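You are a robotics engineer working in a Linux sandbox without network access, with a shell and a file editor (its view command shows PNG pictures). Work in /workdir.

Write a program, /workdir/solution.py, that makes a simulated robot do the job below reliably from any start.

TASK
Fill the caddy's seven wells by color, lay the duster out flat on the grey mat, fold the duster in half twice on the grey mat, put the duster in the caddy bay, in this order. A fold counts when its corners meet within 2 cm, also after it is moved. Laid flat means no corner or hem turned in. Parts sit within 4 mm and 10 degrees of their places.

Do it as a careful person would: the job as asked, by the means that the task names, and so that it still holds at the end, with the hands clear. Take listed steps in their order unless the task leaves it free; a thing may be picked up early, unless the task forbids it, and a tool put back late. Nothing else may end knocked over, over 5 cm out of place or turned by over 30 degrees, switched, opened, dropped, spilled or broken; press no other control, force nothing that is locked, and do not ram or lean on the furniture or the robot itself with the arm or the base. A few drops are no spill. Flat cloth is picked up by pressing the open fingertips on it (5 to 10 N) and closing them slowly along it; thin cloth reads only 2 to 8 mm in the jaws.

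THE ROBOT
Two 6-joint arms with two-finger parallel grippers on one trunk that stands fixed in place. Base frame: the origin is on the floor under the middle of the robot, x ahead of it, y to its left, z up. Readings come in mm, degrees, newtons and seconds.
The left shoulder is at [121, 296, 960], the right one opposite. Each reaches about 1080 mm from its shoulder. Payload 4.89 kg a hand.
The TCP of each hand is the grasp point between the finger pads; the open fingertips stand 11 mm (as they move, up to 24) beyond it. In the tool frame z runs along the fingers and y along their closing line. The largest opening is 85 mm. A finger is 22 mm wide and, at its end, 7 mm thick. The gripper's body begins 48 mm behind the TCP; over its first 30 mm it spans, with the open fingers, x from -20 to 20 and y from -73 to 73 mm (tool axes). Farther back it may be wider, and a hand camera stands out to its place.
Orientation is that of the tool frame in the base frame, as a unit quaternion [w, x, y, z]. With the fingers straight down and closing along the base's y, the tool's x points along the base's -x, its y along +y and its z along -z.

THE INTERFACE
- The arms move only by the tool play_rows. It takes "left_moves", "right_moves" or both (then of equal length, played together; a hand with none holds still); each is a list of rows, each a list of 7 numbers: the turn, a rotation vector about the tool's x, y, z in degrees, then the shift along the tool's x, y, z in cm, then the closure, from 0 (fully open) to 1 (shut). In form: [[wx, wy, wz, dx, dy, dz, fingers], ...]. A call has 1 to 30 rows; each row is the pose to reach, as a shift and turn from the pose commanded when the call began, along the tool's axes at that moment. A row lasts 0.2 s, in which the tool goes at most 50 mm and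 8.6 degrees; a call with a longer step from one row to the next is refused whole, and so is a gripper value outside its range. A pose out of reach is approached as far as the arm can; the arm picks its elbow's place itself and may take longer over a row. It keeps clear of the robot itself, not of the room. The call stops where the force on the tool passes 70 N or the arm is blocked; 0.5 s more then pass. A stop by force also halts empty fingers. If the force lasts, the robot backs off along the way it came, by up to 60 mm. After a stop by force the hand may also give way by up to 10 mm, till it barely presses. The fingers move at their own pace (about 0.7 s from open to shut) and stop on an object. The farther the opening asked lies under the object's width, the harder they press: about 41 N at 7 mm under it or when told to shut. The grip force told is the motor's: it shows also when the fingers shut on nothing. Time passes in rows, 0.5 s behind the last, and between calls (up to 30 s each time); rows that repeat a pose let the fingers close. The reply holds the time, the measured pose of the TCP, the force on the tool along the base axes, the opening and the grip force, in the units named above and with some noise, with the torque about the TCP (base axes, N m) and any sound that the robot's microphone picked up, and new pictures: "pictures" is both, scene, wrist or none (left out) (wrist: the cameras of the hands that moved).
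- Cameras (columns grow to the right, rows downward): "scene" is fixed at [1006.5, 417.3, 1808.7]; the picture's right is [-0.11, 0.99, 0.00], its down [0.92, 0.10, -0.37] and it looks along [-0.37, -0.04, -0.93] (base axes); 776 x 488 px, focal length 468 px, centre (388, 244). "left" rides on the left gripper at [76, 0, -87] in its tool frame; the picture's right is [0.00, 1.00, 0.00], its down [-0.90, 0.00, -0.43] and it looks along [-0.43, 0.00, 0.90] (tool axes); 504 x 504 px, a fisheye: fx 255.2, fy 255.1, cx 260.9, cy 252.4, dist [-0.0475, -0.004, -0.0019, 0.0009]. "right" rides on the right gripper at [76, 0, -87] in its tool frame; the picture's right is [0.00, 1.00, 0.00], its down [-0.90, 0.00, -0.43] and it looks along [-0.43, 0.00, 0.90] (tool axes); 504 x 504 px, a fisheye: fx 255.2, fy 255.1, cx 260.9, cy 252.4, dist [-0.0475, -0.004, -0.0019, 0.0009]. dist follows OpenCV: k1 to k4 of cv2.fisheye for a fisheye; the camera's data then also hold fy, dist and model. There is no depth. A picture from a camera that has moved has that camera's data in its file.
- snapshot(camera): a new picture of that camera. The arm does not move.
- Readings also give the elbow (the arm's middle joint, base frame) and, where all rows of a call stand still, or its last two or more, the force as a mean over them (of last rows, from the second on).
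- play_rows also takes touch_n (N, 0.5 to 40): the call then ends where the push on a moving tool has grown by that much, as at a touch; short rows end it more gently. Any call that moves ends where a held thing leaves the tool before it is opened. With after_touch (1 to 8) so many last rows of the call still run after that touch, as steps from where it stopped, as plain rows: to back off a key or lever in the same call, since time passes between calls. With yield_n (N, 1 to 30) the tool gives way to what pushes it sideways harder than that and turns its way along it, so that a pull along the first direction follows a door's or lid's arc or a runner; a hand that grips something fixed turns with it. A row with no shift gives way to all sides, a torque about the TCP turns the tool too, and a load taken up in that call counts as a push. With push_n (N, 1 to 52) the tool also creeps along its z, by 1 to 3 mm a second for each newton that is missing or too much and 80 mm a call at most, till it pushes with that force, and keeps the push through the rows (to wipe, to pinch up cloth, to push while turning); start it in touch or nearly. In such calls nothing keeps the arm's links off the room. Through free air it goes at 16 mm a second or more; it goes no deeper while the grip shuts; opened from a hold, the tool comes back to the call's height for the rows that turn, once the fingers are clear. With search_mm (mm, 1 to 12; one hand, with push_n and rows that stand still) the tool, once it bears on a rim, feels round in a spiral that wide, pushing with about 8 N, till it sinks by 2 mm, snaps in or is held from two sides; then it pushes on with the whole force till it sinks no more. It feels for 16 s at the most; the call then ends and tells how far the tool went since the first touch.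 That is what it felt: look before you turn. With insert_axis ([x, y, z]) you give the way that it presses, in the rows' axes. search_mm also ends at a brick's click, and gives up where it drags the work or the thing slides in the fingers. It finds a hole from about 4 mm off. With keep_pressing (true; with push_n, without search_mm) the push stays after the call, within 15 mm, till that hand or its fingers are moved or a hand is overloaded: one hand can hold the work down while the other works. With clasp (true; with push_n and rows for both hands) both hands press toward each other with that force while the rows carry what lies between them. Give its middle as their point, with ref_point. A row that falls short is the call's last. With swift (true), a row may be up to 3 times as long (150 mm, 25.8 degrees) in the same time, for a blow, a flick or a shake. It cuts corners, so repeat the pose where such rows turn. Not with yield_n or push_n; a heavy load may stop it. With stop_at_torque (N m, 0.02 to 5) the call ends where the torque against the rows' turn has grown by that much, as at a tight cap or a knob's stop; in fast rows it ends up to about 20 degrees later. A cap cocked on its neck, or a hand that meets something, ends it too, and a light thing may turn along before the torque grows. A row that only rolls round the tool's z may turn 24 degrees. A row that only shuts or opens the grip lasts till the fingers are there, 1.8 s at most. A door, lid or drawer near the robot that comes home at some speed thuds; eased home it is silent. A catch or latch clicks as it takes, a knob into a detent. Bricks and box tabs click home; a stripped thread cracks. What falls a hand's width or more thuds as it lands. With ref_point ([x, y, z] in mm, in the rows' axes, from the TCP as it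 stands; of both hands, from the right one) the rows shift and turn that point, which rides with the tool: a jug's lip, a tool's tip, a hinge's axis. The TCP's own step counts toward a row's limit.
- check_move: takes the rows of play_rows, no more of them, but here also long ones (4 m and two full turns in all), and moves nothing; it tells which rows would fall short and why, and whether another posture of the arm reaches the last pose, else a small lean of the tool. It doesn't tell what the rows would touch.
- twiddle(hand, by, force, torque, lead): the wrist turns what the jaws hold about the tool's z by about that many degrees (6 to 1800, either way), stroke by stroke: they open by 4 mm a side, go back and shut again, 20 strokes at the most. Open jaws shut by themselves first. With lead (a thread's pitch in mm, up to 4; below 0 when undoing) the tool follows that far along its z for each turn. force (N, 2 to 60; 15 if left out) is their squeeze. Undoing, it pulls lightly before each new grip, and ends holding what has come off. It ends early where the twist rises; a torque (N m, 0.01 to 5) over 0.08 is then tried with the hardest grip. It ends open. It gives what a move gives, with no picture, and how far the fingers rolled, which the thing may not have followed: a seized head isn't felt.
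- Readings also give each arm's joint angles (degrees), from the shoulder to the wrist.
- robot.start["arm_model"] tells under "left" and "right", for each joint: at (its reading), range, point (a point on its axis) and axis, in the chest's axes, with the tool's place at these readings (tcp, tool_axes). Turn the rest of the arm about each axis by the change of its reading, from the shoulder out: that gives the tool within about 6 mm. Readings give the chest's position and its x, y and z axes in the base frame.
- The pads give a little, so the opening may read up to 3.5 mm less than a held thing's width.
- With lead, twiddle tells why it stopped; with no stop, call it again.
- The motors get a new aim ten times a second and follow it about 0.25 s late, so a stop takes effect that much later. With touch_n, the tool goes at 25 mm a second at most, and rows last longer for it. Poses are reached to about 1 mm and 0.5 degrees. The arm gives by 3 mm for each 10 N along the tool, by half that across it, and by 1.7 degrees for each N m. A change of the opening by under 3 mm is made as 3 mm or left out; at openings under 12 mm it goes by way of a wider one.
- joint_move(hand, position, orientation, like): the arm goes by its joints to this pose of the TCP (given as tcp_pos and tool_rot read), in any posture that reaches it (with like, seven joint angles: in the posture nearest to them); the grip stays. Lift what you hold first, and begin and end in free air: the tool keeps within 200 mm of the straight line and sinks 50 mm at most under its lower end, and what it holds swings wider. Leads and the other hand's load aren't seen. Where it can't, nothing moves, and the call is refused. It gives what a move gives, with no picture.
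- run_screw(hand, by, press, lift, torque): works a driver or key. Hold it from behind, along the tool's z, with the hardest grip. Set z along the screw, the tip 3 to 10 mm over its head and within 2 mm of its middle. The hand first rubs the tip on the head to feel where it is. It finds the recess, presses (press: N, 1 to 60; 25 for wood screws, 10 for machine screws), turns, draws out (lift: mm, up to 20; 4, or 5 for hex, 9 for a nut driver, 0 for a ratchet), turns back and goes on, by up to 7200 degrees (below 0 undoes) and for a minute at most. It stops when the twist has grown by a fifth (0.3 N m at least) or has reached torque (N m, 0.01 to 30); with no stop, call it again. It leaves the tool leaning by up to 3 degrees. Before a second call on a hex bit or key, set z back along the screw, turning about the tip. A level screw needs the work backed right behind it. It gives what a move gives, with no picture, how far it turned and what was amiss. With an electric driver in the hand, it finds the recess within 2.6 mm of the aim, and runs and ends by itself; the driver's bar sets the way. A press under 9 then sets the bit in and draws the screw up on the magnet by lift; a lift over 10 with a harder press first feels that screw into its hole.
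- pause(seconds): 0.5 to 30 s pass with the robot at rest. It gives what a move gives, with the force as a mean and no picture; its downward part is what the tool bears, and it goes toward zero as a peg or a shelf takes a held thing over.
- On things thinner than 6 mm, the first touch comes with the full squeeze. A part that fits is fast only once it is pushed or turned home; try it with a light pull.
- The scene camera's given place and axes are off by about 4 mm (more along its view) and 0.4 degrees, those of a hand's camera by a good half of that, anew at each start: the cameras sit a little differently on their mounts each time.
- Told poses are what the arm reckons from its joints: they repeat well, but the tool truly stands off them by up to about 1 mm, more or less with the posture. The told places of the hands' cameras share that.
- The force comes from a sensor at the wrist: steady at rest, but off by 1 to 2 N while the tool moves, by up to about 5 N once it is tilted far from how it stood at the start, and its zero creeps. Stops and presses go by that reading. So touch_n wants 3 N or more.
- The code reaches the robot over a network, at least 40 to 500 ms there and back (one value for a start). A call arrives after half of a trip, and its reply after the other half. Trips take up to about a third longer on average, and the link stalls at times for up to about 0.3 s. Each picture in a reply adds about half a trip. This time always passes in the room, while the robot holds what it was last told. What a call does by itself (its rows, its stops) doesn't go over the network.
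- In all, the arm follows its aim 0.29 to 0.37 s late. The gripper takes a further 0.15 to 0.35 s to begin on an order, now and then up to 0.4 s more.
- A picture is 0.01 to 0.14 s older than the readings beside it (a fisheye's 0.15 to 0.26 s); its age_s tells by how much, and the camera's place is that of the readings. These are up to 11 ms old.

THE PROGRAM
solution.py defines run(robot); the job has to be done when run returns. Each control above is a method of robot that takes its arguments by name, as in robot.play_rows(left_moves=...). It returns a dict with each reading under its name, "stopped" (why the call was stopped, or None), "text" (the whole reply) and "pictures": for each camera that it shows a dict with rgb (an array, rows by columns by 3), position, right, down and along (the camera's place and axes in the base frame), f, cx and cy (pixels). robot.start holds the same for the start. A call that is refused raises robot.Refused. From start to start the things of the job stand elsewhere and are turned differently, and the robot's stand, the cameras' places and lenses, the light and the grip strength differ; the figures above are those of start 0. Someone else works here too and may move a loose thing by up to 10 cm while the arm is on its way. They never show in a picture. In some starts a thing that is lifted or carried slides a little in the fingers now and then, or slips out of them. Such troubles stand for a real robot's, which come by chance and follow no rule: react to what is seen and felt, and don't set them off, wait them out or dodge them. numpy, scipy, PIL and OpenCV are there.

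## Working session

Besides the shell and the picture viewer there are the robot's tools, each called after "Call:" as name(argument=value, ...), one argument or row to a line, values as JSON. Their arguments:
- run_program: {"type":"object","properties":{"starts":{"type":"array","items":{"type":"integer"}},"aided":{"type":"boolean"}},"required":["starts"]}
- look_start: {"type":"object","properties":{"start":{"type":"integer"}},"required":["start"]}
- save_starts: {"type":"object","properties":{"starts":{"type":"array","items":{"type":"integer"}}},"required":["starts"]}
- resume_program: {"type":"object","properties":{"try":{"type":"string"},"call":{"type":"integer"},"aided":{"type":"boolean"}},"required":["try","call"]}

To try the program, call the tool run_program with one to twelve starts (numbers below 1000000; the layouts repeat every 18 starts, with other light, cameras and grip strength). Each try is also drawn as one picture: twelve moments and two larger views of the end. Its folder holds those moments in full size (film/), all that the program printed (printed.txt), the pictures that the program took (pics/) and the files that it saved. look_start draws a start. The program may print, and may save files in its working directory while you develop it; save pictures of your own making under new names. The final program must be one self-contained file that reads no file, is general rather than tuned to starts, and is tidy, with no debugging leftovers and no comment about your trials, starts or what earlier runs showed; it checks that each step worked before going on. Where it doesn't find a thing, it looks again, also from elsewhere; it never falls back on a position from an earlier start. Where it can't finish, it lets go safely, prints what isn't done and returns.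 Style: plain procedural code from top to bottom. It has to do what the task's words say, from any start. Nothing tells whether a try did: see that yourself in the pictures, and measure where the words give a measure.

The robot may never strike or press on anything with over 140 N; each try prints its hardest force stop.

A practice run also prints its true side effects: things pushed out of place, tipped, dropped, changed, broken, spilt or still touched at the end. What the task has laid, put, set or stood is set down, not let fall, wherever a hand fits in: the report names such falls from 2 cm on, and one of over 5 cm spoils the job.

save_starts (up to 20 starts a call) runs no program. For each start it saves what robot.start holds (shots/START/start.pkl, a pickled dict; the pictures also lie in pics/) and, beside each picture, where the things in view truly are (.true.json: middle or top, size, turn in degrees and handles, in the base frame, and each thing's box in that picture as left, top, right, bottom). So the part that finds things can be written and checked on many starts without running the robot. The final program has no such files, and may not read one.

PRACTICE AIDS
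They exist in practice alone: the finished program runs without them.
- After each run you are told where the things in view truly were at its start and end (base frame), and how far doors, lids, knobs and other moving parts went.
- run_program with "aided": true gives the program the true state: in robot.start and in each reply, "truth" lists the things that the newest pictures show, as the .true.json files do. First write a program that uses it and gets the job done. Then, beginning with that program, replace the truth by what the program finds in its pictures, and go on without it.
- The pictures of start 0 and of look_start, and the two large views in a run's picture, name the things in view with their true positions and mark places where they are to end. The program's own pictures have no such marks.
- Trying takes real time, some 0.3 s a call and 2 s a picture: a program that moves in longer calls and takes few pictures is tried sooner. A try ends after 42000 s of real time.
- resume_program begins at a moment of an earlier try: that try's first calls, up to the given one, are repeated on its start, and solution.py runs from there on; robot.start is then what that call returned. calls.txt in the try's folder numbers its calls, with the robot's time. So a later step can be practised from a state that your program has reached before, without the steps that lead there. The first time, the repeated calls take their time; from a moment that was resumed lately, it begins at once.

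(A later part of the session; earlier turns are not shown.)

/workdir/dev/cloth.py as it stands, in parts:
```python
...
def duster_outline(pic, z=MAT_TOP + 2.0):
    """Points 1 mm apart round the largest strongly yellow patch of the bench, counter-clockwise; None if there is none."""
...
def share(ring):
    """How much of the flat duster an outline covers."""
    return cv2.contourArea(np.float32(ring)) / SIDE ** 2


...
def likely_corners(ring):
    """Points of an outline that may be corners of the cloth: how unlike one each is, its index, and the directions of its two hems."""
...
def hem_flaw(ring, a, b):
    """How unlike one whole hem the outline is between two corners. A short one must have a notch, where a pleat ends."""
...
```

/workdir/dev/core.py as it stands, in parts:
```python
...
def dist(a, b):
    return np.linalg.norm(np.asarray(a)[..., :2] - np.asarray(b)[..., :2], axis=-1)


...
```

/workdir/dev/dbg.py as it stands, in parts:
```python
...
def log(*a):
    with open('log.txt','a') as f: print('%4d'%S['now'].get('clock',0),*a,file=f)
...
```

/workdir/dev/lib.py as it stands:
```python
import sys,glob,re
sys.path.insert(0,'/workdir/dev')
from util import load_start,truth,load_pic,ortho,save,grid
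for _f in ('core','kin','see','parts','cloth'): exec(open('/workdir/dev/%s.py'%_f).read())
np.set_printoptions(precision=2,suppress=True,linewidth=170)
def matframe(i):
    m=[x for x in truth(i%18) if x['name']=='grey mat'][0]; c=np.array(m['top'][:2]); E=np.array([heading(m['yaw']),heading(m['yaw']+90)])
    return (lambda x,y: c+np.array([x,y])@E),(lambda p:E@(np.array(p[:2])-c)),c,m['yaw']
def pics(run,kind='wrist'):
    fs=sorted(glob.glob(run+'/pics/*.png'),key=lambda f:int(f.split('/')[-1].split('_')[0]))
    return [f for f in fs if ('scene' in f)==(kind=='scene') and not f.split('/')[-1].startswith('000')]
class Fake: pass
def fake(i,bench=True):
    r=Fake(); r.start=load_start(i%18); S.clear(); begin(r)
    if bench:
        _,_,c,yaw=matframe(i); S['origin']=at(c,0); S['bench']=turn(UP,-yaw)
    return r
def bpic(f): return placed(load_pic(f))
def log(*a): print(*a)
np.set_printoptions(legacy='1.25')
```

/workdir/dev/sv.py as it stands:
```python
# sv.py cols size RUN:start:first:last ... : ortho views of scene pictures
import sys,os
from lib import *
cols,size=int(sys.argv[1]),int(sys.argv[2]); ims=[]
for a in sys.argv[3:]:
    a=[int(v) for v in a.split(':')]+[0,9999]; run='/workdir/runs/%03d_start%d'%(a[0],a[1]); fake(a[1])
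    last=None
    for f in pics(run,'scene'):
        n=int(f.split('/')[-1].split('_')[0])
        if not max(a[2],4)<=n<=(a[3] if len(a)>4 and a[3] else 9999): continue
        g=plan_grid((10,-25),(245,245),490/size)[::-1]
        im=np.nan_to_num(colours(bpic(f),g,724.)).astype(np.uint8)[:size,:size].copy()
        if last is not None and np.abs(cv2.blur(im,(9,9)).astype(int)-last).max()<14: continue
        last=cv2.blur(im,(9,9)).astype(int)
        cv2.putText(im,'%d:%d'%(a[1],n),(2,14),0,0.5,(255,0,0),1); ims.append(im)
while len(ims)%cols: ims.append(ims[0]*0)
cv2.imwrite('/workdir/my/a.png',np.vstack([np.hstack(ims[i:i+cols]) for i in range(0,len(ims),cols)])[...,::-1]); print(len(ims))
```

```bash
cd /workdir/dev; cat > t26.py <<'E'
import sys,glob,re,numpy as np
P=lambda l:np.array([list(map(int,x.split(','))) for x in re.findall(r'\(([^)]*)\)',l)],float)
for run in sys.argv[1:]:
  for f in sorted(glob.glob('/workdir/runs/%s_start*/log.txt'%run)):
    L=open(f).read().split('\n'); s=re.search(r'start(\d+)',f)[1]
    bias=[float(l.split()[-1]) for l in L if '# bias' in l]; bias=bias[0] if bias else np.nan
    for i,l in enumerate(L):
        if '# over' in l:
            g=lambda k:next((x for x in L[i:i+14] if k in x),None)
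            if not g('TRUE laid') or not g('TRUE survey'): continue
            ov=list(map(float,re.search(r'\[(.*)\]',l)[1].split()))
            G,B,A,K=[P(g('TRUE '+k)) for k in('gripped','back','laid','survey')]
            tr=np.array(eval(g('trailing').split('trailing')[1]))
            o=np.argsort(G[:,1]); top,bot=o[:2],o[2:]
            depth=np.hypot(G[top,1]+263.5,G[top,2]-3)
            ys=tr[0,1]+ov[0]+2-bias
            print(run,s,'b',bias,'ov',ov,'depth',depth.round(),'trail-true',(tr[0]-B[bot,:2].mean(0)).round(1),'botmove',(K[bot,1].mean()-B[bot,1].mean()),'ys-laid %.1f ys-fin %.1f'%(ys-A[top,1].mean(),ys-K[top,1].mean()),'z',K[top,2],'t0-b %.1f'%(K[bot,1].mean()-K[top,1].mean()-bias),'lat',K[top,0].mean()-K[bot,0].mean())
E
python3 t26.py 136
```

```text
136 138 b 19.0 ov [17.0, 21.0] depth [14. 11.] trail-true [-7.9 -3.5] botmove -1.0 ys-laid 8.5 ys-fin 12.5 z [1. 1.] t0-b -4.0 lat 0.5
136 139 b 19.0 ov [19.0, 21.0] depth [32. 22.] trail-true [-26.4  17.5] botmove 0.0 ys-laid 14.0 ys-fin 20.0 z [2. 5.] t0-b -18.5 lat 20.0
136 140 b 19.0 ov [20.0, 16.0] depth [24. 23.] trail-true [-2.8 -5. ] botmove -0.5 ys-laid 16.5 ys-fin 23.5 z [ 1. 10.] t0-b 6.0 lat 4.5
136 141 b 19.0 ov [21.0, 20.0] depth [23. 22.] trail-true [-4.9 -3. ] botmove 0.0 ys-laid 16.0 ys-fin 26.0 z [12.  1.] t0-b 6.0 lat 8.5
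136 142 b 14.0 ov [20.0, 18.0] depth [20. 17.] trail-true [-6.  -3.5] botmove -1.0 ys-laid 12.0 ys-fin 19.0 z [11.  6.] t0-b -0.5 lat 0.5
136 144 b 19.0 ov [24.0, 18.0] depth [24. 14.] trail-true [-1.  -9.5] botmove -0.5 ys-laid 12.5 ys-fin 22.0 z [15.  1.] t0-b 5.0 lat 15.5
136 145 b 14.0 ov [19.0, 16.0] depth [22. 11.] trail-true [-1.4 -3. ] botmove 0.0 ys-laid 11.0 ys-fin 17.5 z [ 1. 12.] t0-b -0.5 lat 9.5
136 146 b 19.0 ov [20.0, 19.0] depth [23. 19.] trail-true [-1.7 -2.5] botmove -0.5 ys-laid 13.5 ys-fin 23.0 z [8. 1.] t0-b 3.0 lat 9.0
136 147 b 9.0 ov [24.0, 18.0] depth [22.  8.] trail-true [-6.2 -2. ] botmove -0.5 ys-laid 10.5 ys-fin 17.5 z [16. 11.] t0-b -7.0 lat 15.5
136 148 b 9.0 ov [17.0, 19.0] depth [22. 19.] trail-true [-4.2 -5. ] botmove -1.0 ys-laid 13.5 ys-fin 20.5 z [1. 6.] t0-b 5.5 lat 9.5
```

```bash
cd /workdir/dev; W=500 python3 st.py 136 143 149; cut -c1-200 ../runs/136_start149/log.txt | grep -v "corner\|gathered" | sed 's/ pairs.*//' | head -70
```

```text
143 D # bias 19.0 35 d 55 L7.3 94(18) L3.1 98(17) L3.9n 89 L4.9n 81 L6.6 TROUBLE
149 D # bias 9.0 36 d 36 d 35 # rope 355 # stretch 40 L6.9 44 d 36 # rope 353 # stretch 40 L10.7 47 d 35 # rope 304 d 42 # rope 332 d 40 # rope 297 # stretch 44 L12.5 44 d 22 # rope 252 d 26 # rope 287 d 37 # rope 312 # stretch 37 L8.9 SHORT SHORT SHORT SHORT SHORT SHORT SHORT TROUBLE
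   0 WELLS
   0 # bias 9.0
   5 TRUE survey (243,-175,-1) (308,-240,-1) (315,-14,-1) (206,-49,0) top 57.0 open 0.36
   5 drag [353.04   2.54] -168 (232.35356516418517, 70.0)
  44 TRUE survey (113,-139,1) (106,14,1) (-146,-27,7) (22,22,1) top 34.0 open 0.36
  44 drag [ 117.23 -142.05] 98 (360.0, 250.0)
  91 TRUE survey (264,-124,-1) (72,-96,1) (-98,-111,1) (38,-116,0) top 52.0 open 0.35
  91 # rope 355
  91 # stretch
 127   taut 325.0 2.3 3.2
 146 TRUE survey (-52,-207,3) (47,-16,18) (-81,137,1) (76,-24,1) top 27.0 open 0.4
 146 lay 6.9 [ 81. -32.] [-78. 131.] [-1. -0.] True
 171   GATHER CUT clock: 171.3 left_tcp_pos: [577.1, 704.3, 748.2] left_tool_rot: [-0.052, -0.629, 0.774, -0.049] left_force: [1.6, -1.5, 9.0] left_mean force: [2.3, -1.23, 7.91] left_torque: [-0.01, 
 186   taut 225.0 2.8 2.8
 205   ironed [([4.0, -0.0, 7.0], 85.6), ([4.0, -2.0, 5.0], 86.5)] 
 217   ironed [([3.0, -0.0, 5.0], 85.6), ([4.0, -1.0, 5.0], 85.6)] 
 234 TRUE survey (115,-113,1) (-134,-156,1) (-110,61,39) (-120,-175,5) top 40.0 open 0.44
 234 drag [ 123.42 -119.55] -148 (360.0, 250.0)
 272 TRUE survey (300,-124,-1) (106,-37,1) (-35,-70,35) (104,-90,12) top 35.0 open 0.36
 272 # rope 353
 272 # stretch
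 305   taut 347.0 1.6 2.8
 323 TRUE survey (-40,-254,-1) (52,-54,5) (-126,119,20) (46,-63,3) top 26.0 open 0.4
 323 lay 10.7 [ -44. -260.] [ 54. -61.] [-1. -0.] True
 360   taut 177.0 2.3 2.3
 377   ironed [([3.0, 0.0, 5.0], 85.6), ([4.0, -4.0, 6.0], 85.6)] 
 389   ironed [([2.0, -1.0, 5.0], 85.6), ([4.0, -3.0, 4.0], 86.0)] 
 407 TRUE survey (-150,-177,6) (-174,65,1) (74,143,1) (-189,36,14) top 24.0 open 0.47
 407 drag [-187.7    31.56] 27 (360.0, 250.0)
 446 TRUE survey (49,-73,4) (-25,-78,1) (67,-54,14) (262,-103,4) top 40.0 open 0.35
 446 # rope 304
 446 drag [-16.14 -87.44] -71 (360.0, 250.0)
 484 TRUE survey (58,-52,7) (271,-125,-2) (98,-96,0) (-50,-50,1) top 33.0 open 0.42
 484 # rope 332
 484 drag [-52.75 -71.63] 50 (360.0, 250.0)
 523 TRUE survey (21,-62,15) (-13,-32,5) (91,-88,10) (243,-156,-1) top 28.0 open 0.4
 523 # rope 297
 523 # stretch
 560   taut 375.0 2.1 1.6
 578 TRUE survey (58,54,11) (-116,143,1) (100,-6,11) (-78,-179,7) top 26.0 open 0.44
 578 TRUE survey (58,54,11) (-116,143,1) (100,-6,11) (-78,-179,7) top 26.0 open 0.44
 578 lay 12.5 [101. -11.] [-95. 146.] [-1. -0.] True
 597   GATHER CUT clock: 597.8 left_tcp_pos: [604.0, 687.9, 747.8] left_tool_rot: [0.063, 0.743, -0.662, 0.07] left_force: [-0.2, 0.2, 7.6] left_torque: [0.07, 0.05, 0.02] left_grip_width: 34.0 left_f
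 619 TRUE survey (58,57,12) (-114,144,1) (100,-5,11) (-79,-178,5) top 26.0 open 0.44
 619 drag [99.92 -8.68] -127 (360.0, 250.0)
 662 TRUE survey (158,-62,30) (44,-20,2) (266,-127,-1) (80,-69,3) top 39.0 open 0.22
 662 # rope 252
 662 drag [ 40.99 -26.01] -101 (360.0, 250.0)
 706 TRUE survey (190,-145,1) (232,-98,3) (127,-64,1) (7,-20,1) top 46.0 open 0.26
 706 # rope 287
 706 drag [ 23.63 -15.14] -72 (360.0, 250.0)
 750 TRUE survey (62,-40,1) (-22,-111,11) (93,-72,16) (297,-116,-1) top 35.0 open 0.37
 750 # rope 312
 750 # stretch
 771   GATHER CUT clock: 771.6 left_tcp_pos: [511.1, 473.5, 747.6] left_tool_rot: [0.0, -0.687, 0.727, 0.0] left_force: [-0.1, -0.6, 3.0] left_mean force: [-0.78, -1.13, 8.62] left_torque: [-0.01, 0.0
 784   taut 353.0 1.6 2.8
 802 TRUE survey (83,-30,1) (-152,-90,1) (73,-66,2) (-42,-254,-1) top 37.0 open 0.37
 802 lay 8.9 [ -65. -239.] [ 87. -37.] [-1. -0.] True
 836   taut 176.0 2.1 2.3
 845 SHORT  ['each, approached as far as the arm can: row 1 (row 1: joint 3 at its end (1 is at the shoulder); short by 12.0 mm and 3.0 degrees)']
 847 SHORT  ['each, approached as far as the arm can: row 1 (row 1: joint 3 at its end (1 is at the shoulder); short by 20.0 mm and 6.0 degrees)']
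 849   ironed [([0.0, -0.0, 0.0], 14.5), ([-0.0, -1.0, 0.0], 14.5)] 
 852 SHORT  ['reach, approached as far as the arm can: row 4 (row 4: joint 3 at its end (1 is at the shoulder); short by 8.0 mm and 0.0 degrees)']
 853 SHORT  ['each, approached as far as the arm can: row 1 (row 1: joint 3 at its end (1 is at the shoulder); short by 14.0 mm and 5.0 degrees)']
 855 SHORT  ['each, approached as far as the arm can: row 1 (row 1: joint 3 at its end (1 is at the shoulder); short by 17.0 mm and 5.0 degrees)']
 858   ironed [([1.0, -0.0, 0.0], 14.0), ([-0.0, -1.0, 0.0], 14.5)] 
 860 SHORT  ['each, approached as far as the arm can: row 4 (row 4: joint 3 at its end (1 is at the shoulder); short by 16.0 mm and 0.0 degrees)']
 863 SHORT  ['reach, approached as far as the arm can: row 1 (row 1: joint 3 at its end (1 is at the shoulder); short by 9.0 mm and 0.0 degrees)']
 873 TROUBLE the duster does not lie flat
 873 END 2697.9549889564514
```

```bash
cd /workdir/dev; python3 sv.py 6 260 136:149 136:143
```

```text
24
```

View /workdir/my/a.png

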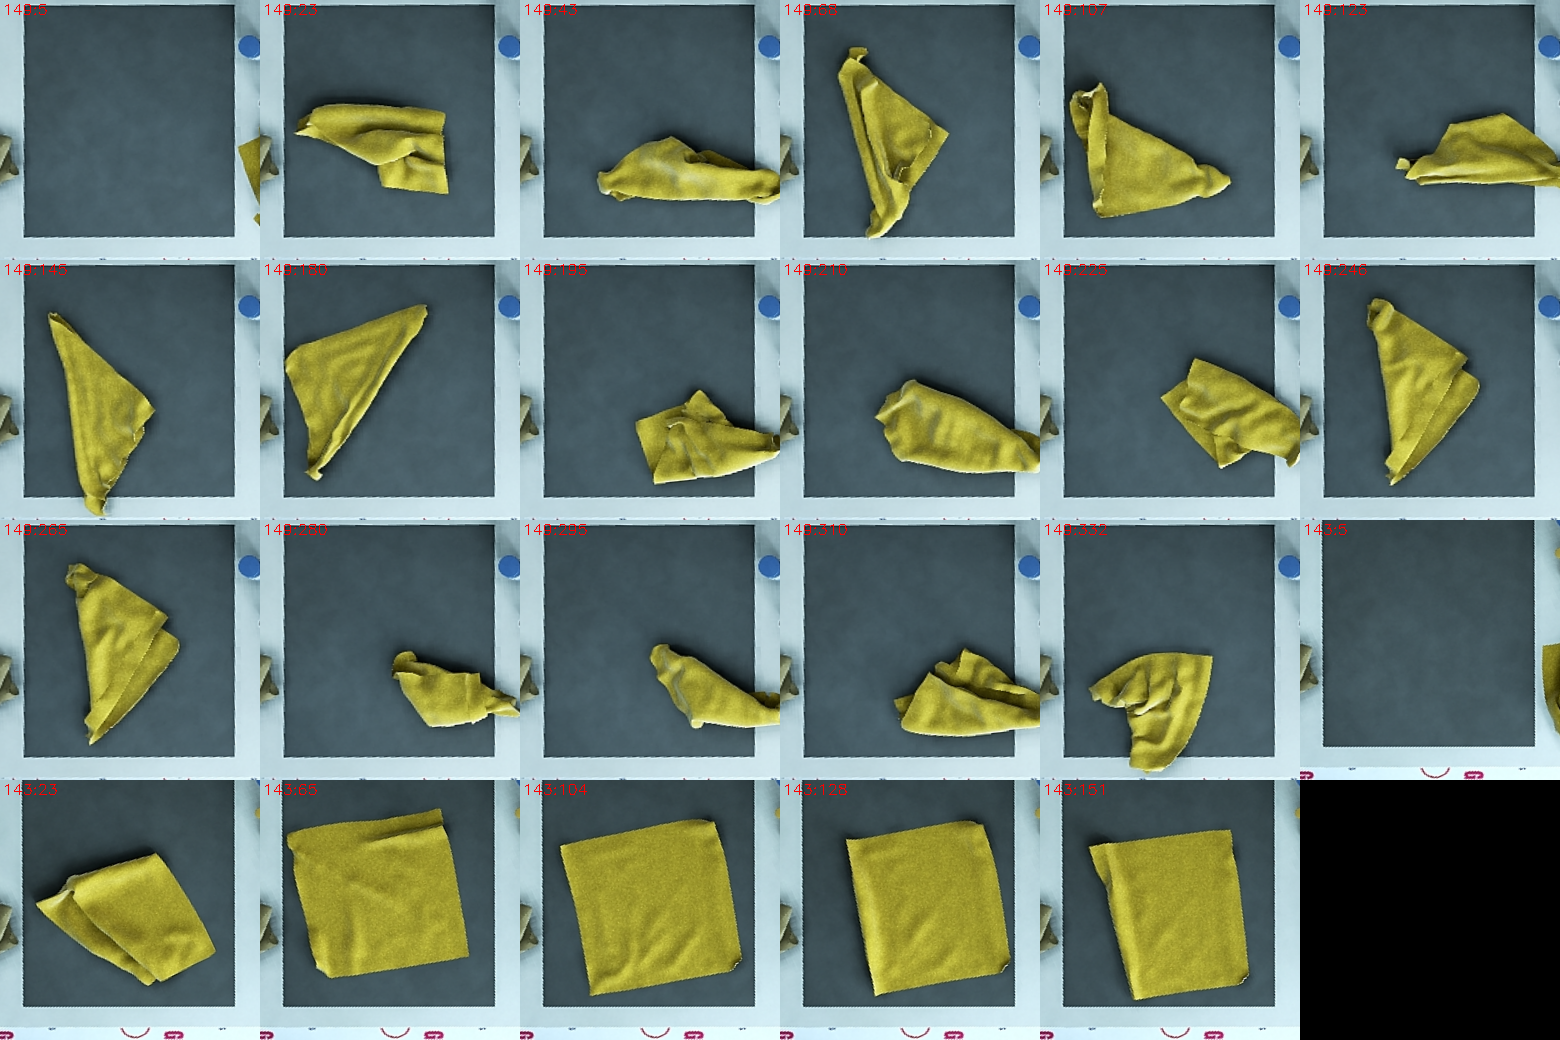

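```bash
cd /workdir/dev; cat > t27.py <<'E'
import sys,glob,re,numpy as np
P=lambda l:np.array([list(map(int,x.split(','))) for x in re.findall(r'\(([^)]*)\)',l)],float)
op=lambda l:float(re.search(r'open ([\d.]+)',l)[1])
rows=[]
for run in sys.argv[1:]:
  for f in sorted(glob.glob('/workdir/runs/%s_start*/log.txt'%run)):
    L=open(f).read().split('\n'); s=int(re.search(r'start(\d+)',f)[1])
    for i,l in enumerate(L):
        w=l.split()
        if len(w)>1 and w[1]=='lay':
            pv=next((x for x in L[i::-1] if 'TRUE survey (' in x),None); nx=next((x for x in L[i:] if 'TRUE survey (' in x),None)
            if not pv or not nx: continue
            pts=[np.array(list(map(float,x.split()))) for x in re.findall(r'\[([^\]]*)\]',l)][:2]
            C=P(pv)[:,:2]; d=[np.linalg.norm(C-p,axis=1) for p in pts]
            adj=min(max(d[0][a],d[1][b]) for a in range(4) for b in range(4) if (a-b)%2)
            taut=next((x.split()[2] for x in L[i:i+9] if 'taut' in x),'-')
            before=[x for x in L[:i] if 'TRUE survey (' in x]
            st=any('stretch' in x for x in L[max(0,i-12):i])
            rows.append((op(pv),'%s %3d %s n%-2d %s flaw %4s %s adj %3d len %3d taut %5s -> %.2f'%(run,s,'D' if s%18 in(0,2,4,5,8,11,13,17) else 'H',len(before),'st' if st else '  ',w[2],w[-1][0],adj,np.linalg.norm(pts[0]-pts[1]),taut,op(nx))))
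for o,t in sorted(rows):
    if o<.62: print('%.2f'%o,t)
E
python3 t27.py 104 105 106 116 136
```

```text
0.26 106 118 H n4  st flaw  7.2 T adj   9 len 173 taut 263.0 -> 0.42
0.31 106 120 H n10 st flaw  7.8 T adj   8 len 226 taut 219.0 -> 0.66
0.32 106 121 D n19 st flaw  7.9 T adj 116 len 123 taut 109.0 -> 0.36
0.33 106 112 D n18 st flaw 12.0 F adj 103 len 278 taut 261.0 -> 0.54
0.33 106 117 H n19 st flaw  6.1 T adj  83 len 178 taut 226.0 -> 0.40
0.34 105   1 H n8  st flaw  8.6 T adj 151 len 289 taut 261.0 -> 0.43
0.34 106 122 H n20 st flaw  8.6 T adj 114 len 289 taut 262.0 -> 0.37
0.35 106 121 D n35 st flaw  8.7 T adj   9 len 208 taut 167.0 -> 0.42
0.37 116 130 D n6  st flaw  8.1 T adj  10 len 206 taut 254.0 -> 0.84
0.38 105   0 D n8  st flaw  9.0 T adj  12 len 129 taut 195.0 -> 0.37
0.38 105  13 D n8  st flaw  8.6 T adj  55 len 232 taut 258.0 -> 0.44
0.39 106 117 H n22 st flaw  7.6 T adj  16 len 233 taut 218.0 -> 0.86
0.40 106 118 H n10 st flaw 10.1 T adj   8 len 226 taut 196.0 -> 0.80
0.40 136 149 D n4  st flaw  6.9 T adj   9 len 227 taut 225.0 -> 0.44
0.40 136 149 D n7  st flaw 10.7 T adj   7 len 221 taut 177.0 -> 0.47
0.41 106 117 H n7  st flaw  8.3 T adj  40 len 146 taut 146.0 -> 0.65
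0.42 105   1 H n13 st flaw  7.4 T adj   9 len 262 taut 215.0 -> 0.75
0.42 106 121 D n30 st flaw 11.3 T adj  12 len 260 taut 211.0 -> 0.67
0.42 106 121 D n43 st flaw  8.5 T adj   7 len 224 taut 248.0 -> 0.94
0.43 106 121 D n14 st flaw  8.6 T adj  32 len 213 taut 189.0 -> 0.38
0.43 106 121 D n27 st flaw  7.0 T adj   6 len 249 taut 226.0 -> 0.45
0.43 106 121 D n40 st flaw 12.3 T adj  17 len 250 taut 224.0 -> 0.45
0.43 106 122 H n31 st flaw  7.8 T adj  14 len 257 taut 235.0 -> 0.95
0.44 105   9 H n7  st flaw  7.1 T adj 137 len 223 taut 261.0 -> 0.65
0.44 105  13 D n9     flaw 11.8 T adj  12 len 255 taut 236.0 -> 0.66
0.44 106 114 H n10 st flaw  3.3 T adj   4 len 136 taut 216.0 -> 0.92
0.44 106 118 H n7  st flaw  9.1 T adj   9 len 230 taut 204.0 -> 0.41
0.44 136 149 D n13 st flaw 12.5 T adj  21 len 251 taut     - -> 0.44
0.45 105   0 D n11 st flaw  9.4 T adj  12 len 209 taut 206.0 -> 0.94
0.45 106 121 D n24 st flaw 11.1 F adj  65 len 235 taut 224.0 -> 0.43
0.46 106 112 D n7     flaw 13.9 T adj 132 len 132 taut  81.0 -> 0.49
0.48 105   5 D n8     flaw  8.8 T adj 133 len 307 taut 262.0 -> 0.63
0.49 106 112 D n8     flaw 15.4 F adj 123 len 304 taut 261.0 -> 0.76
0.49 116 136 H n2     flaw  6.8 T adj  45 len 228 taut 208.0 -> 0.96
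0.50 104 100 H n2     flaw  6.5 T adj  44 len 155 taut 193.0 -> 0.74
0.50 106 112 D n25 st flaw  5.4 T adj  12 len 230 taut 223.0 -> 0.81
0.50 106 112 D n6     flaw 11.6 T adj 128 len 146 taut 109.0 -> 0.46
0.50 106 113 D n11    flaw  4.2 T adj  11 len 298 taut 263.0 -> 0.91
0.50 106 125 D n8     flaw  4.8 T adj  51 len 231 taut 261.0 -> 0.78
0.51 104 106 H n11    flaw  2.9 T adj 142 len 291 taut 260.0 -> 0.62
0.51 104 106 H n15    flaw  6.0 T adj   3 len 284 taut 261.0 -> 0.96
0.52 106 112 D n5     flaw 13.3 F adj   4 len 292 taut     - -> 0.50
0.52 106 113 D n7     flaw  7.4 T adj   7 len 288 taut 262.0 -> 0.55
0.52 106 125 D n5     flaw  3.1 T adj   6 len 287 taut 261.0 -> 0.99
0.52 106 125 D n7     flaw 13.9 F adj   7 len 286 taut 218.0 -> 0.50
0.53 104 106 H n2     flaw  7.1 T adj  16 len 156 taut 207.0 -> 0.96
0.54 104 106 H n13    flaw  4.7 T adj 139 len 290 taut 262.0 -> 0.60
0.54 106 112 D n19 st flaw  6.6 T adj  21 len 291 taut 243.0 -> 0.94
0.54 106 117 H n2     flaw  3.4 T adj   5 len 180 taut     - -> 0.29
0.54 106 122 H n11 st flaw  3.2 T adj   7 len 283 taut 259.0 -> 0.96
0.54 116 133 H n2     flaw  3.8 T adj   7 len 176 taut 260.0 -> 0.97
0.55 106 113 D n8     flaw  4.5 T adj 118 len 167 taut 261.0 -> 0.87
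0.55 136 143 D n2     flaw  7.3 T adj  77 len 214 taut 189.0 -> 0.94
0.56 106 115 H n2     flaw  4.6 T adj   4 len 162 taut 255.0 -> 0.99
0.56 106 117 H n33 st flaw  8.8 T adj  11 len 260 taut 237.0 -> 0.65
0.56 106 119 D n2     flaw  6.9 T adj  55 len 216 taut 194.0 -> 0.93
0.58 105   6 H n8  st flaw  3.7 T adj 104 len 292 taut 262.0 -> 0.75
0.59 106 113 D n2     flaw  3.7 T adj   5 len 175 taut 261.0 -> 0.94
0.60 104 101 D n2     flaw  4.7 T adj   7 len 260 taut 260.0 -> 0.99
0.60 116 137 D n2     flaw  4.5 T adj  16 len 265 taut 252.0 -> 0.99
0.61 104 107 D n2     flaw  6.4 T adj  60 len 218 taut 262.0 -> 0.36
0.61 116 128 D n2     flaw  2.7 T adj   5 len 281 taut 261.0 -> 0.95
```

```bash
cd /workdir/dev; cat > t28.py <<'E'
import sys,glob,re,numpy as np
P=lambda l:np.array([list(map(int,x.split(','))) for x in re.findall(r'\(([^)]*)\)',l)],float)
for run in sys.argv[1:]:
  for f in sorted(glob.glob('/workdir/runs/%s_start*/log.txt'%run)):
    L=open(f).read().split('\n'); s=re.search(r'start(\d+)',f)[1]
    bias=[float(l.split()[-1]) for l in L if '# bias' in l]; bias=bias[0] if bias else np.nan
    for i,l in enumerate(L):
        if '# over' in l:
            g=lambda k:next((x for x in L[i:i+14] if k in x),None)
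            if not g('TRUE laid') or not g('TRUE survey'): continue
            ov=list(map(float,re.search(r'\[(.*)\]',l)[1].split()))
            G,B,A,K=[P(g('TRUE '+k)) for k in('gripped','back','laid','survey')]
            tr=np.array(eval(g('trailing').split('trailing')[1]))
            o=np.argsort(G[:,1]); top,bot=o[:2],o[2:]
            Q=np.array(eval('[['+L[i-2].split('[[')[1]))
            far=Q[np.argsort(-Q[:,1])[:2]]; far=far[np.argsort(far[:,0])]
            ys=tr[0,1]+ov[0]+2-bias
            need=(ys-K[top,1].mean())+(K[bot,1].mean()-tr[0,1])
            print(s,'far',far[:,1],'true far',G[bot,1],'ov',ov,'need %.1f'%need,'need+farL %.1f'%(need+far[0,1]),'need+farmean %.1f'%(need+far[:,1].mean()),'tr y',tr[:,1])
E
python3 t28.py 136
```

```text
138 far [18 19] true far [19. 20.] ov [17.0, 21.0] need 15.0 need+farL 33.0 need+farmean 33.5 tr y [-196.5 -196.5]
139 far [17 17] true far [-1.  9.] ov [19.0, 21.0] need 2.5 need+farL 19.5 need+farmean 19.5 tr y [-163.  -170.5]
140 far [15 14] true far [8. 9.] ov [20.0, 16.0] need 28.0 need+farL 43.0 need+farmean 42.5 tr y [-185. -192.]
141 far [18 15] true far [7. 9.] ov [21.0, 20.0] need 29.0 need+farL 47.0 need+farmean 45.5 tr y [-195.5 -200. ]
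142 far [20 20] true far [ 9. 15.] ov [20.0, 18.0] need 21.5 need+farL 41.5 need+farmean 41.5 tr y [-194.5 -195. ]
144 far [20 17] true far [ 5. 18.] ov [24.0, 18.0] need 31.0 need+farL 51.0 need+farmean 49.5 tr y [-197. -193.]
145 far [17 20] true far [9. 9.] ov [19.0, 16.0] need 20.5 need+farL 37.5 need+farmean 39.0 tr y [-182.5 -195.5]
146 far [18 19] true far [10. 11.] ov [20.0, 19.0] need 25.0 need+farL 43.0 need+farmean 43.5 tr y [-184. -192.]
147 far [14 16] true far [7. 9.] ov [24.0, 18.0] need 19.0 need+farL 33.0 need+farmean 34.0 tr y [-193.5 -186.5]
148 far [21 18] true far [11. 13.] ov [17.0, 19.0] need 24.5 need+farL 45.5 need+farmean 44.0 tr y [-191. -186.]
```

```bash
cd /workdir/dev; cat sv.py lib.py ed1.py; ls ../runs/136_start149 ../runs/136_start149/pics | head -30; ls t*.py | tr '\n' ' '
```

```text
# sv.py cols size RUN:start:first:last ... : ortho views of scene pictures
import sys,os
from lib import *
cols,size=int(sys.argv[1]),int(sys.argv[2]); ims=[]
for a in sys.argv[3:]:
    a=[int(v) for v in a.split(':')]+[0,9999]; run='/workdir/runs/%03d_start%d'%(a[0],a[1]); fake(a[1])
    last=None
    for f in pics(run,'scene'):
        n=int(f.split('/')[-1].split('_')[0])
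        if not max(a[2],4)<=n<=(a[3] if len(a)>4 and a[3] else 9999): continue
        g=plan_grid((10,-25),(245,245),490/size)[::-1]
        im=np.nan_to_num(colours(bpic(f),g,724.)).astype(np.uint8)[:size,:size].copy()
        if last is not None and np.abs(cv2.blur(im,(9,9)).astype(int)-last).max()<14: continue
        last=cv2.blur(im,(9,9)).astype(int)
        cv2.putText(im,'%d:%d'%(a[1],n),(2,14),0,0.5,(255,0,0),1); ims.append(im)
while len(ims)%cols: ims.append(ims[0]*0)
cv2.imwrite('/workdir/my/a.png',np.vstack([np.hstack(ims[i:i+cols]) for i in range(0,len(ims),cols)])[...,::-1]); print(len(ims))
import sys,glob,re
sys.path.insert(0,'/workdir/dev')
from util import load_start,truth,load_pic,ortho,save,grid
for _f in ('core','kin','see','parts','cloth'): exec(open('/workdir/dev/%s.py'%_f).read())
np.set_printoptions(precision=2,suppress=True,linewidth=170)
def matframe(i):
    m=[x for x in truth(i%18) if x['name']=='grey mat'][0]; c=np.array(m['top'][:2]); E=np.array([heading(m['yaw']),heading(m['yaw']+90)])
    return (lambda x,y: c+np.array([x,y])@E),(lambda p:E@(np.array(p[:2])-c)),c,m['yaw']
def pics(run,kind='wrist'):
    fs=sorted(glob.glob(run+'/pics/*.png'),key=lambda f:int(f.split('/')[-1].split('_')[0]))
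    return [f for f in fs if ('scene' in f)==(kind=='scene') and not f.split('/')[-1].startswith('000')]
class Fake: pass
def fake(i,bench=True):
    r=Fake(); r.start=load_start(i%18); S.clear(); begin(r)
    if bench:
        _,_,c,yaw=matframe(i); S['origin']=at(c,0); S['bench']=turn(UP,-yaw)
    return r
def bpic(f): return placed(load_pic(f))
def log(*a): print(*a)
np.set_printoptions(legacy='1.25')
import re
s=open('cloth.py').read()
def rep(a,b,n=1):
    global s
    assert s.count(a)>=1,a
    s=s.replace(a,b) if n==0 else s.replace(a,b,n)
def repfun(name,new):
    global s
    m=re.search(r'^def %s\(.*?(?=^\n\n(?:def |# ---)|\Z)'%name,s,re.S|re.M)
    assert m,name
    s=s[:m.start()]+new.strip('\n')+'\n'+s[m.end():]
../runs/136_start149:
calls.txt
film
film.png
log.txt
pics
printed.txt
solution.py

../runs/136_start149/pics:
000_left.json
000_left.png
000_right.json
000_right.png
000_scene.json
000_scene.png
001_scene.json
001_scene.png
005_scene.json
005_scene.png
009_left.json
009_left.png
023_scene.json
023_scene.png
027_left.json
027_left.png
043_scene.json
043_scene.png
048_left.json
048_left.png
t1.py t10.py t11.py t12.py t13.py t14.py t15.py t16.py t17.py t18.py t19.py t2.py t20.py t21.py t22.py t23.py t24.py t25.py t26.py t27.py t28.py t3.py t3b.py t3c.py t4.py t5.py t6.py t7.py t8.py t9.py t_det.py 
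```

```bash
cd /workdir/dev; head -8 ../runs/136_start149/calls.txt | cut -c1-150; cat > ds.py <<'E'
# ds.py RUN...: add surveys (ring, true corners) to ds.pkl
import pickle,os
from lib import *
D=pickle.load(open('ds.pkl','rb')) if os.path.exists('ds.pkl') else {}
P=lambda l:np.array([list(map(int,x.split(','))) for x in re.findall(r'\(([^)]*)\)',l)],float)
for run in sys.argv[1:]:
  for d in sorted(glob.glob('/workdir/runs/%s_start*'%run)):
    s=int(re.search(r'start(\d+)',d)[1]); fake(s)
    if not os.path.exists(d+'/log.txt'): continue
    T={}
    for l in open(d+'/calls.txt'):
        m=re.match(r'\s*(\d+)\D+([\d.]+)',l)
        if m: T[int(m[1])]=float(m[2])
    fs={int(f.split('/')[-1].split('_')[0]):f for f in pics(d,'scene')}
    for l in open(d+'/log.txt'):
        if 'TRUE survey (' in l:
            t=float(l.split()[0]); n=min(fs,key=lambda n:abs(T.get(n,-99)-t-.5))
            if abs(T[n]-t-.5)>2 or (run,s,n) in D: continue
            r=duster_outline(bpic(fs[n]))
            if r is not None: D[run,s,n]=dict(ring=r.astype(np.float32),C=P(l),open=float(re.search(r'open ([\d.]+)',l)[1]),f=fs[n],t=t)
pickle.dump(D,open('ds.pkl','wb')); print(len(D))
E
python3 ds.py 102 103 104 105 106 116 136
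```

```text
1 0.1 s snapshot
2 3.6 s play_rows
3 5.8 s play_rows
4 6.0 s snapshot
5 13.2 s play_rows
6 14.2 s play_rows
7 14.4 s snapshot
8 16.5 s play_rows
55
```

```bash
cd /workdir/dev; rm ds.pkl; sed -i 's/T\[int(m\[1\])\]=float/T[int(m[1])+1]=float/' ds.py; python3 ds.py 102 103 104 105 106 116 136; cat > t29.py <<'E'
import pickle
from lib import *
D=pickle.load(open('ds.pkl','rb')); rows=[]
for k,d in D.items():
    ring=d['ring'].astype(float); sh=share(ring)
    if sh>.8 or ring[:,0].mean()>200: continue
    cs=likely_corners(ring)
    if len(cs)<2: continue
    f,a,b=min(((hem_flaw(ring,a,b),a,b) for a,b in itertools.permutations(cs,2)),key=lambda h:h[0])
    dd=[dist(d['C'],ring[c[1]]) for c in (a,b)]
    adj=min(max(dd[0][i],dd[1][j]) for i in range(4) for j in range(4) if (i-j)%2)
    rows.append((sh,f,adj,dist(ring[a[1]],ring[b[1]]),k))
R=np.array([r[:4] for r in rows])
for lo,hi in((0,.33),(.33,.42),(.42,.55),(.55,.8)):
    print(lo,hi,[ '%s-%s: %d/%d'%(a,b,(m&(R[:,2]<20)).sum(),m.sum()) for a,b in((0,4),(4,5.5),(5.5,7),(7,9),(9,14),(14,99)) for m in [(R[:,0]>=lo)&(R[:,0]<hi)&(R[:,1]>=a)&(R[:,1]<b)]])
for r in rows:
    if r[4][1]==149: print(np.round(r[:4],2),r[4])
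E
python3 t29.py
```

```text
98
0 0.33 ['0-4: 0/0', '4-5.5: 0/1', '5.5-7: 0/0', '7-9: 0/9', '9-14: 0/4', '14-99: 0/0']
0.33 0.42 ['0-4: 0/0', '4-5.5: 0/1', '5.5-7: 0/0', '7-9: 0/3', '9-14: 0/2', '14-99: 0/0']
0.42 0.55 ['0-4: 0/8', '4-5.5: 0/1', '5.5-7: 0/0', '7-9: 0/2', '9-14: 0/0', '14-99: 0/1']
0.55 0.8 ['0-4: 0/8', '4-5.5: 0/1', '5.5-7: 0/1', '7-9: 0/0', '9-14: 0/0', '14-99: 0/0']
[  0.38   8.07 216.1  286.81] ('136', 149, 210)
```

```bash
cd /workdir/dev; grep -n "snapshot" ../runs/136_start149/calls.txt | head -12; ls ../runs/136_start149/pics | grep scene.png | head; wc -l ../runs/136_start149/calls.txt; sed -n 15,30p ../runs/136_start149/calls.txt
```

```text
1:1 0.1 s snapshot
4:4 6.0 s snapshot
7:7 14.4 s snapshot
17:17 44.9 s snapshot
20:20 52.6 s snapshot
31:31 91.3 s snapshot
35:35 100.5 s snapshot
37:37 102.0 s snapshot
50:50 146.2 s snapshot
54:54 155.1 s snapshot
56:56 156.6 s snapshot
82:82 234.7 s snapshot
000_scene.png
001_scene.png
005_scene.png
023_scene.png
043_scene.png
068_scene.png
107_scene.png
123_scene.png
145_scene.png
180_scene.png
317 ../runs/136_start149/calls.txt
15 40.9 s play_rows
16 44.7 s play_rows
17 44.9 s snapshot
18 50.5 s play_rows
19 52.4 s play_rows
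20 52.6 s snapshot
21 54.8 s play_rows
22 57.6 s play_rows
23 67.1 s play_rows
24 69.4 s play_rows
25 76.2 s play_rows
26 80.3 s play_rows
27 82.7 s play_rows
28 84.2 s play_rows
29 85.4 s play_rows
30 91.1 s play_rows
```

```bash
cd /workdir/dev; cat > ds.py <<'E'
# ds.py RUN...: add surveys (ring, true corners) to ds.pkl
import pickle,os
from lib import *
D=pickle.load(open('ds.pkl','rb')) if os.path.exists('ds.pkl') else {}
P=lambda l:np.array([list(map(int,x.split(','))) for x in re.findall(r'\(([^)]*)\)',l)],float)
for run in sys.argv[1:]:
  for d in sorted(glob.glob('/workdir/runs/%s_start*'%run)):
    s=int(re.search(r'start(\d+)',d)[1]); fake(s)
    if not os.path.exists(d+'/log.txt'): continue
    L=[l for l in open(d+'/log.txt') if 'TRUE survey' in l or 'survey unseen' in l or 'TRUE far' in l]
    fs=pics(d,'scene')
    for l,f in zip(L[::-1],fs[::-1]):
        n=int(f.split('/')[-1].split('_')[0])
        if 'TRUE survey (' not in l or (run,s,n) in D: continue
        r=duster_outline(bpic(f))
        if r is not None: D[run,s,n]=dict(ring=r.astype(np.float32),C=P(l),open=float(re.search(r'open ([\d.]+)',l)[1]),f=f,t=float(l.split()[0]))
pickle.dump(D,open('ds.pkl','wb')); print(len(D),np.mean([abs(share(d['ring'])-d['open'])<.06 for d in D.values()]))
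E
rm ds.pkl; python3 ds.py 102 103 104 105 106 116 136; python3 t29.py
```

```text
762 1.0
0 0.33 ['0-4: 0/1', '4-5.5: 0/3', '5.5-7: 1/15', '7-9: 6/66', '9-14: 5/82', '14-99: 0/7']
0.33 0.42 ['0-4: 1/1', '4-5.5: 3/5', '5.5-7: 3/11', '7-9: 11/29', '9-14: 10/24', '14-99: 0/2']
0.42 0.55 ['0-4: 22/62', '4-5.5: 3/10', '5.5-7: 3/8', '7-9: 1/7', '9-14: 2/10', '14-99: 0/3']
0.55 0.8 ['0-4: 55/59', '4-5.5: 12/18', '5.5-7: 2/5', '7-9: 0/0', '9-14: 0/0', '14-99: 0/0']
[  0.35   8.93  28.07 252.61] ('136', 149, 332)
[  0.35  11.47 136.22 305.14] ('136', 149, 310)
[  0.23  13.8   81.64 284.17] ('136', 149, 295)
[  0.2    9.24  94.11 167.11] ('136', 149, 280)
[  0.42  14.07  26.95 246.95] ('136', 149, 265)
[  0.43  12.45  20.82 251.53] ('136', 149, 247)
[  0.43  13.42  21.   249.91] ('136', 149, 246)
[  0.37   7.92  80.37 128.9 ] ('136', 149, 225)
[  0.38   8.07  60.39 286.81] ('136', 149, 210)
[  0.32   4.76  45.16 133.24] ('136', 149, 195)
[  0.44   9.29  18.73 226.91] ('136', 149, 180)
[  0.38  10.75   7.32 221.62] ('136', 149, 145)
[  0.33  14.37  62.75 279.77] ('136', 149, 123)
[  0.41   7.46  10.67 258.08] ('136', 149, 107)
[  0.38   6.85   9.04 227.23] ('136', 149, 68)
[  0.31  10.84  59.67 241.1 ] ('136', 149, 43)
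[  0.34   6.15  10.03 147.82] ('136', 149, 23)
```

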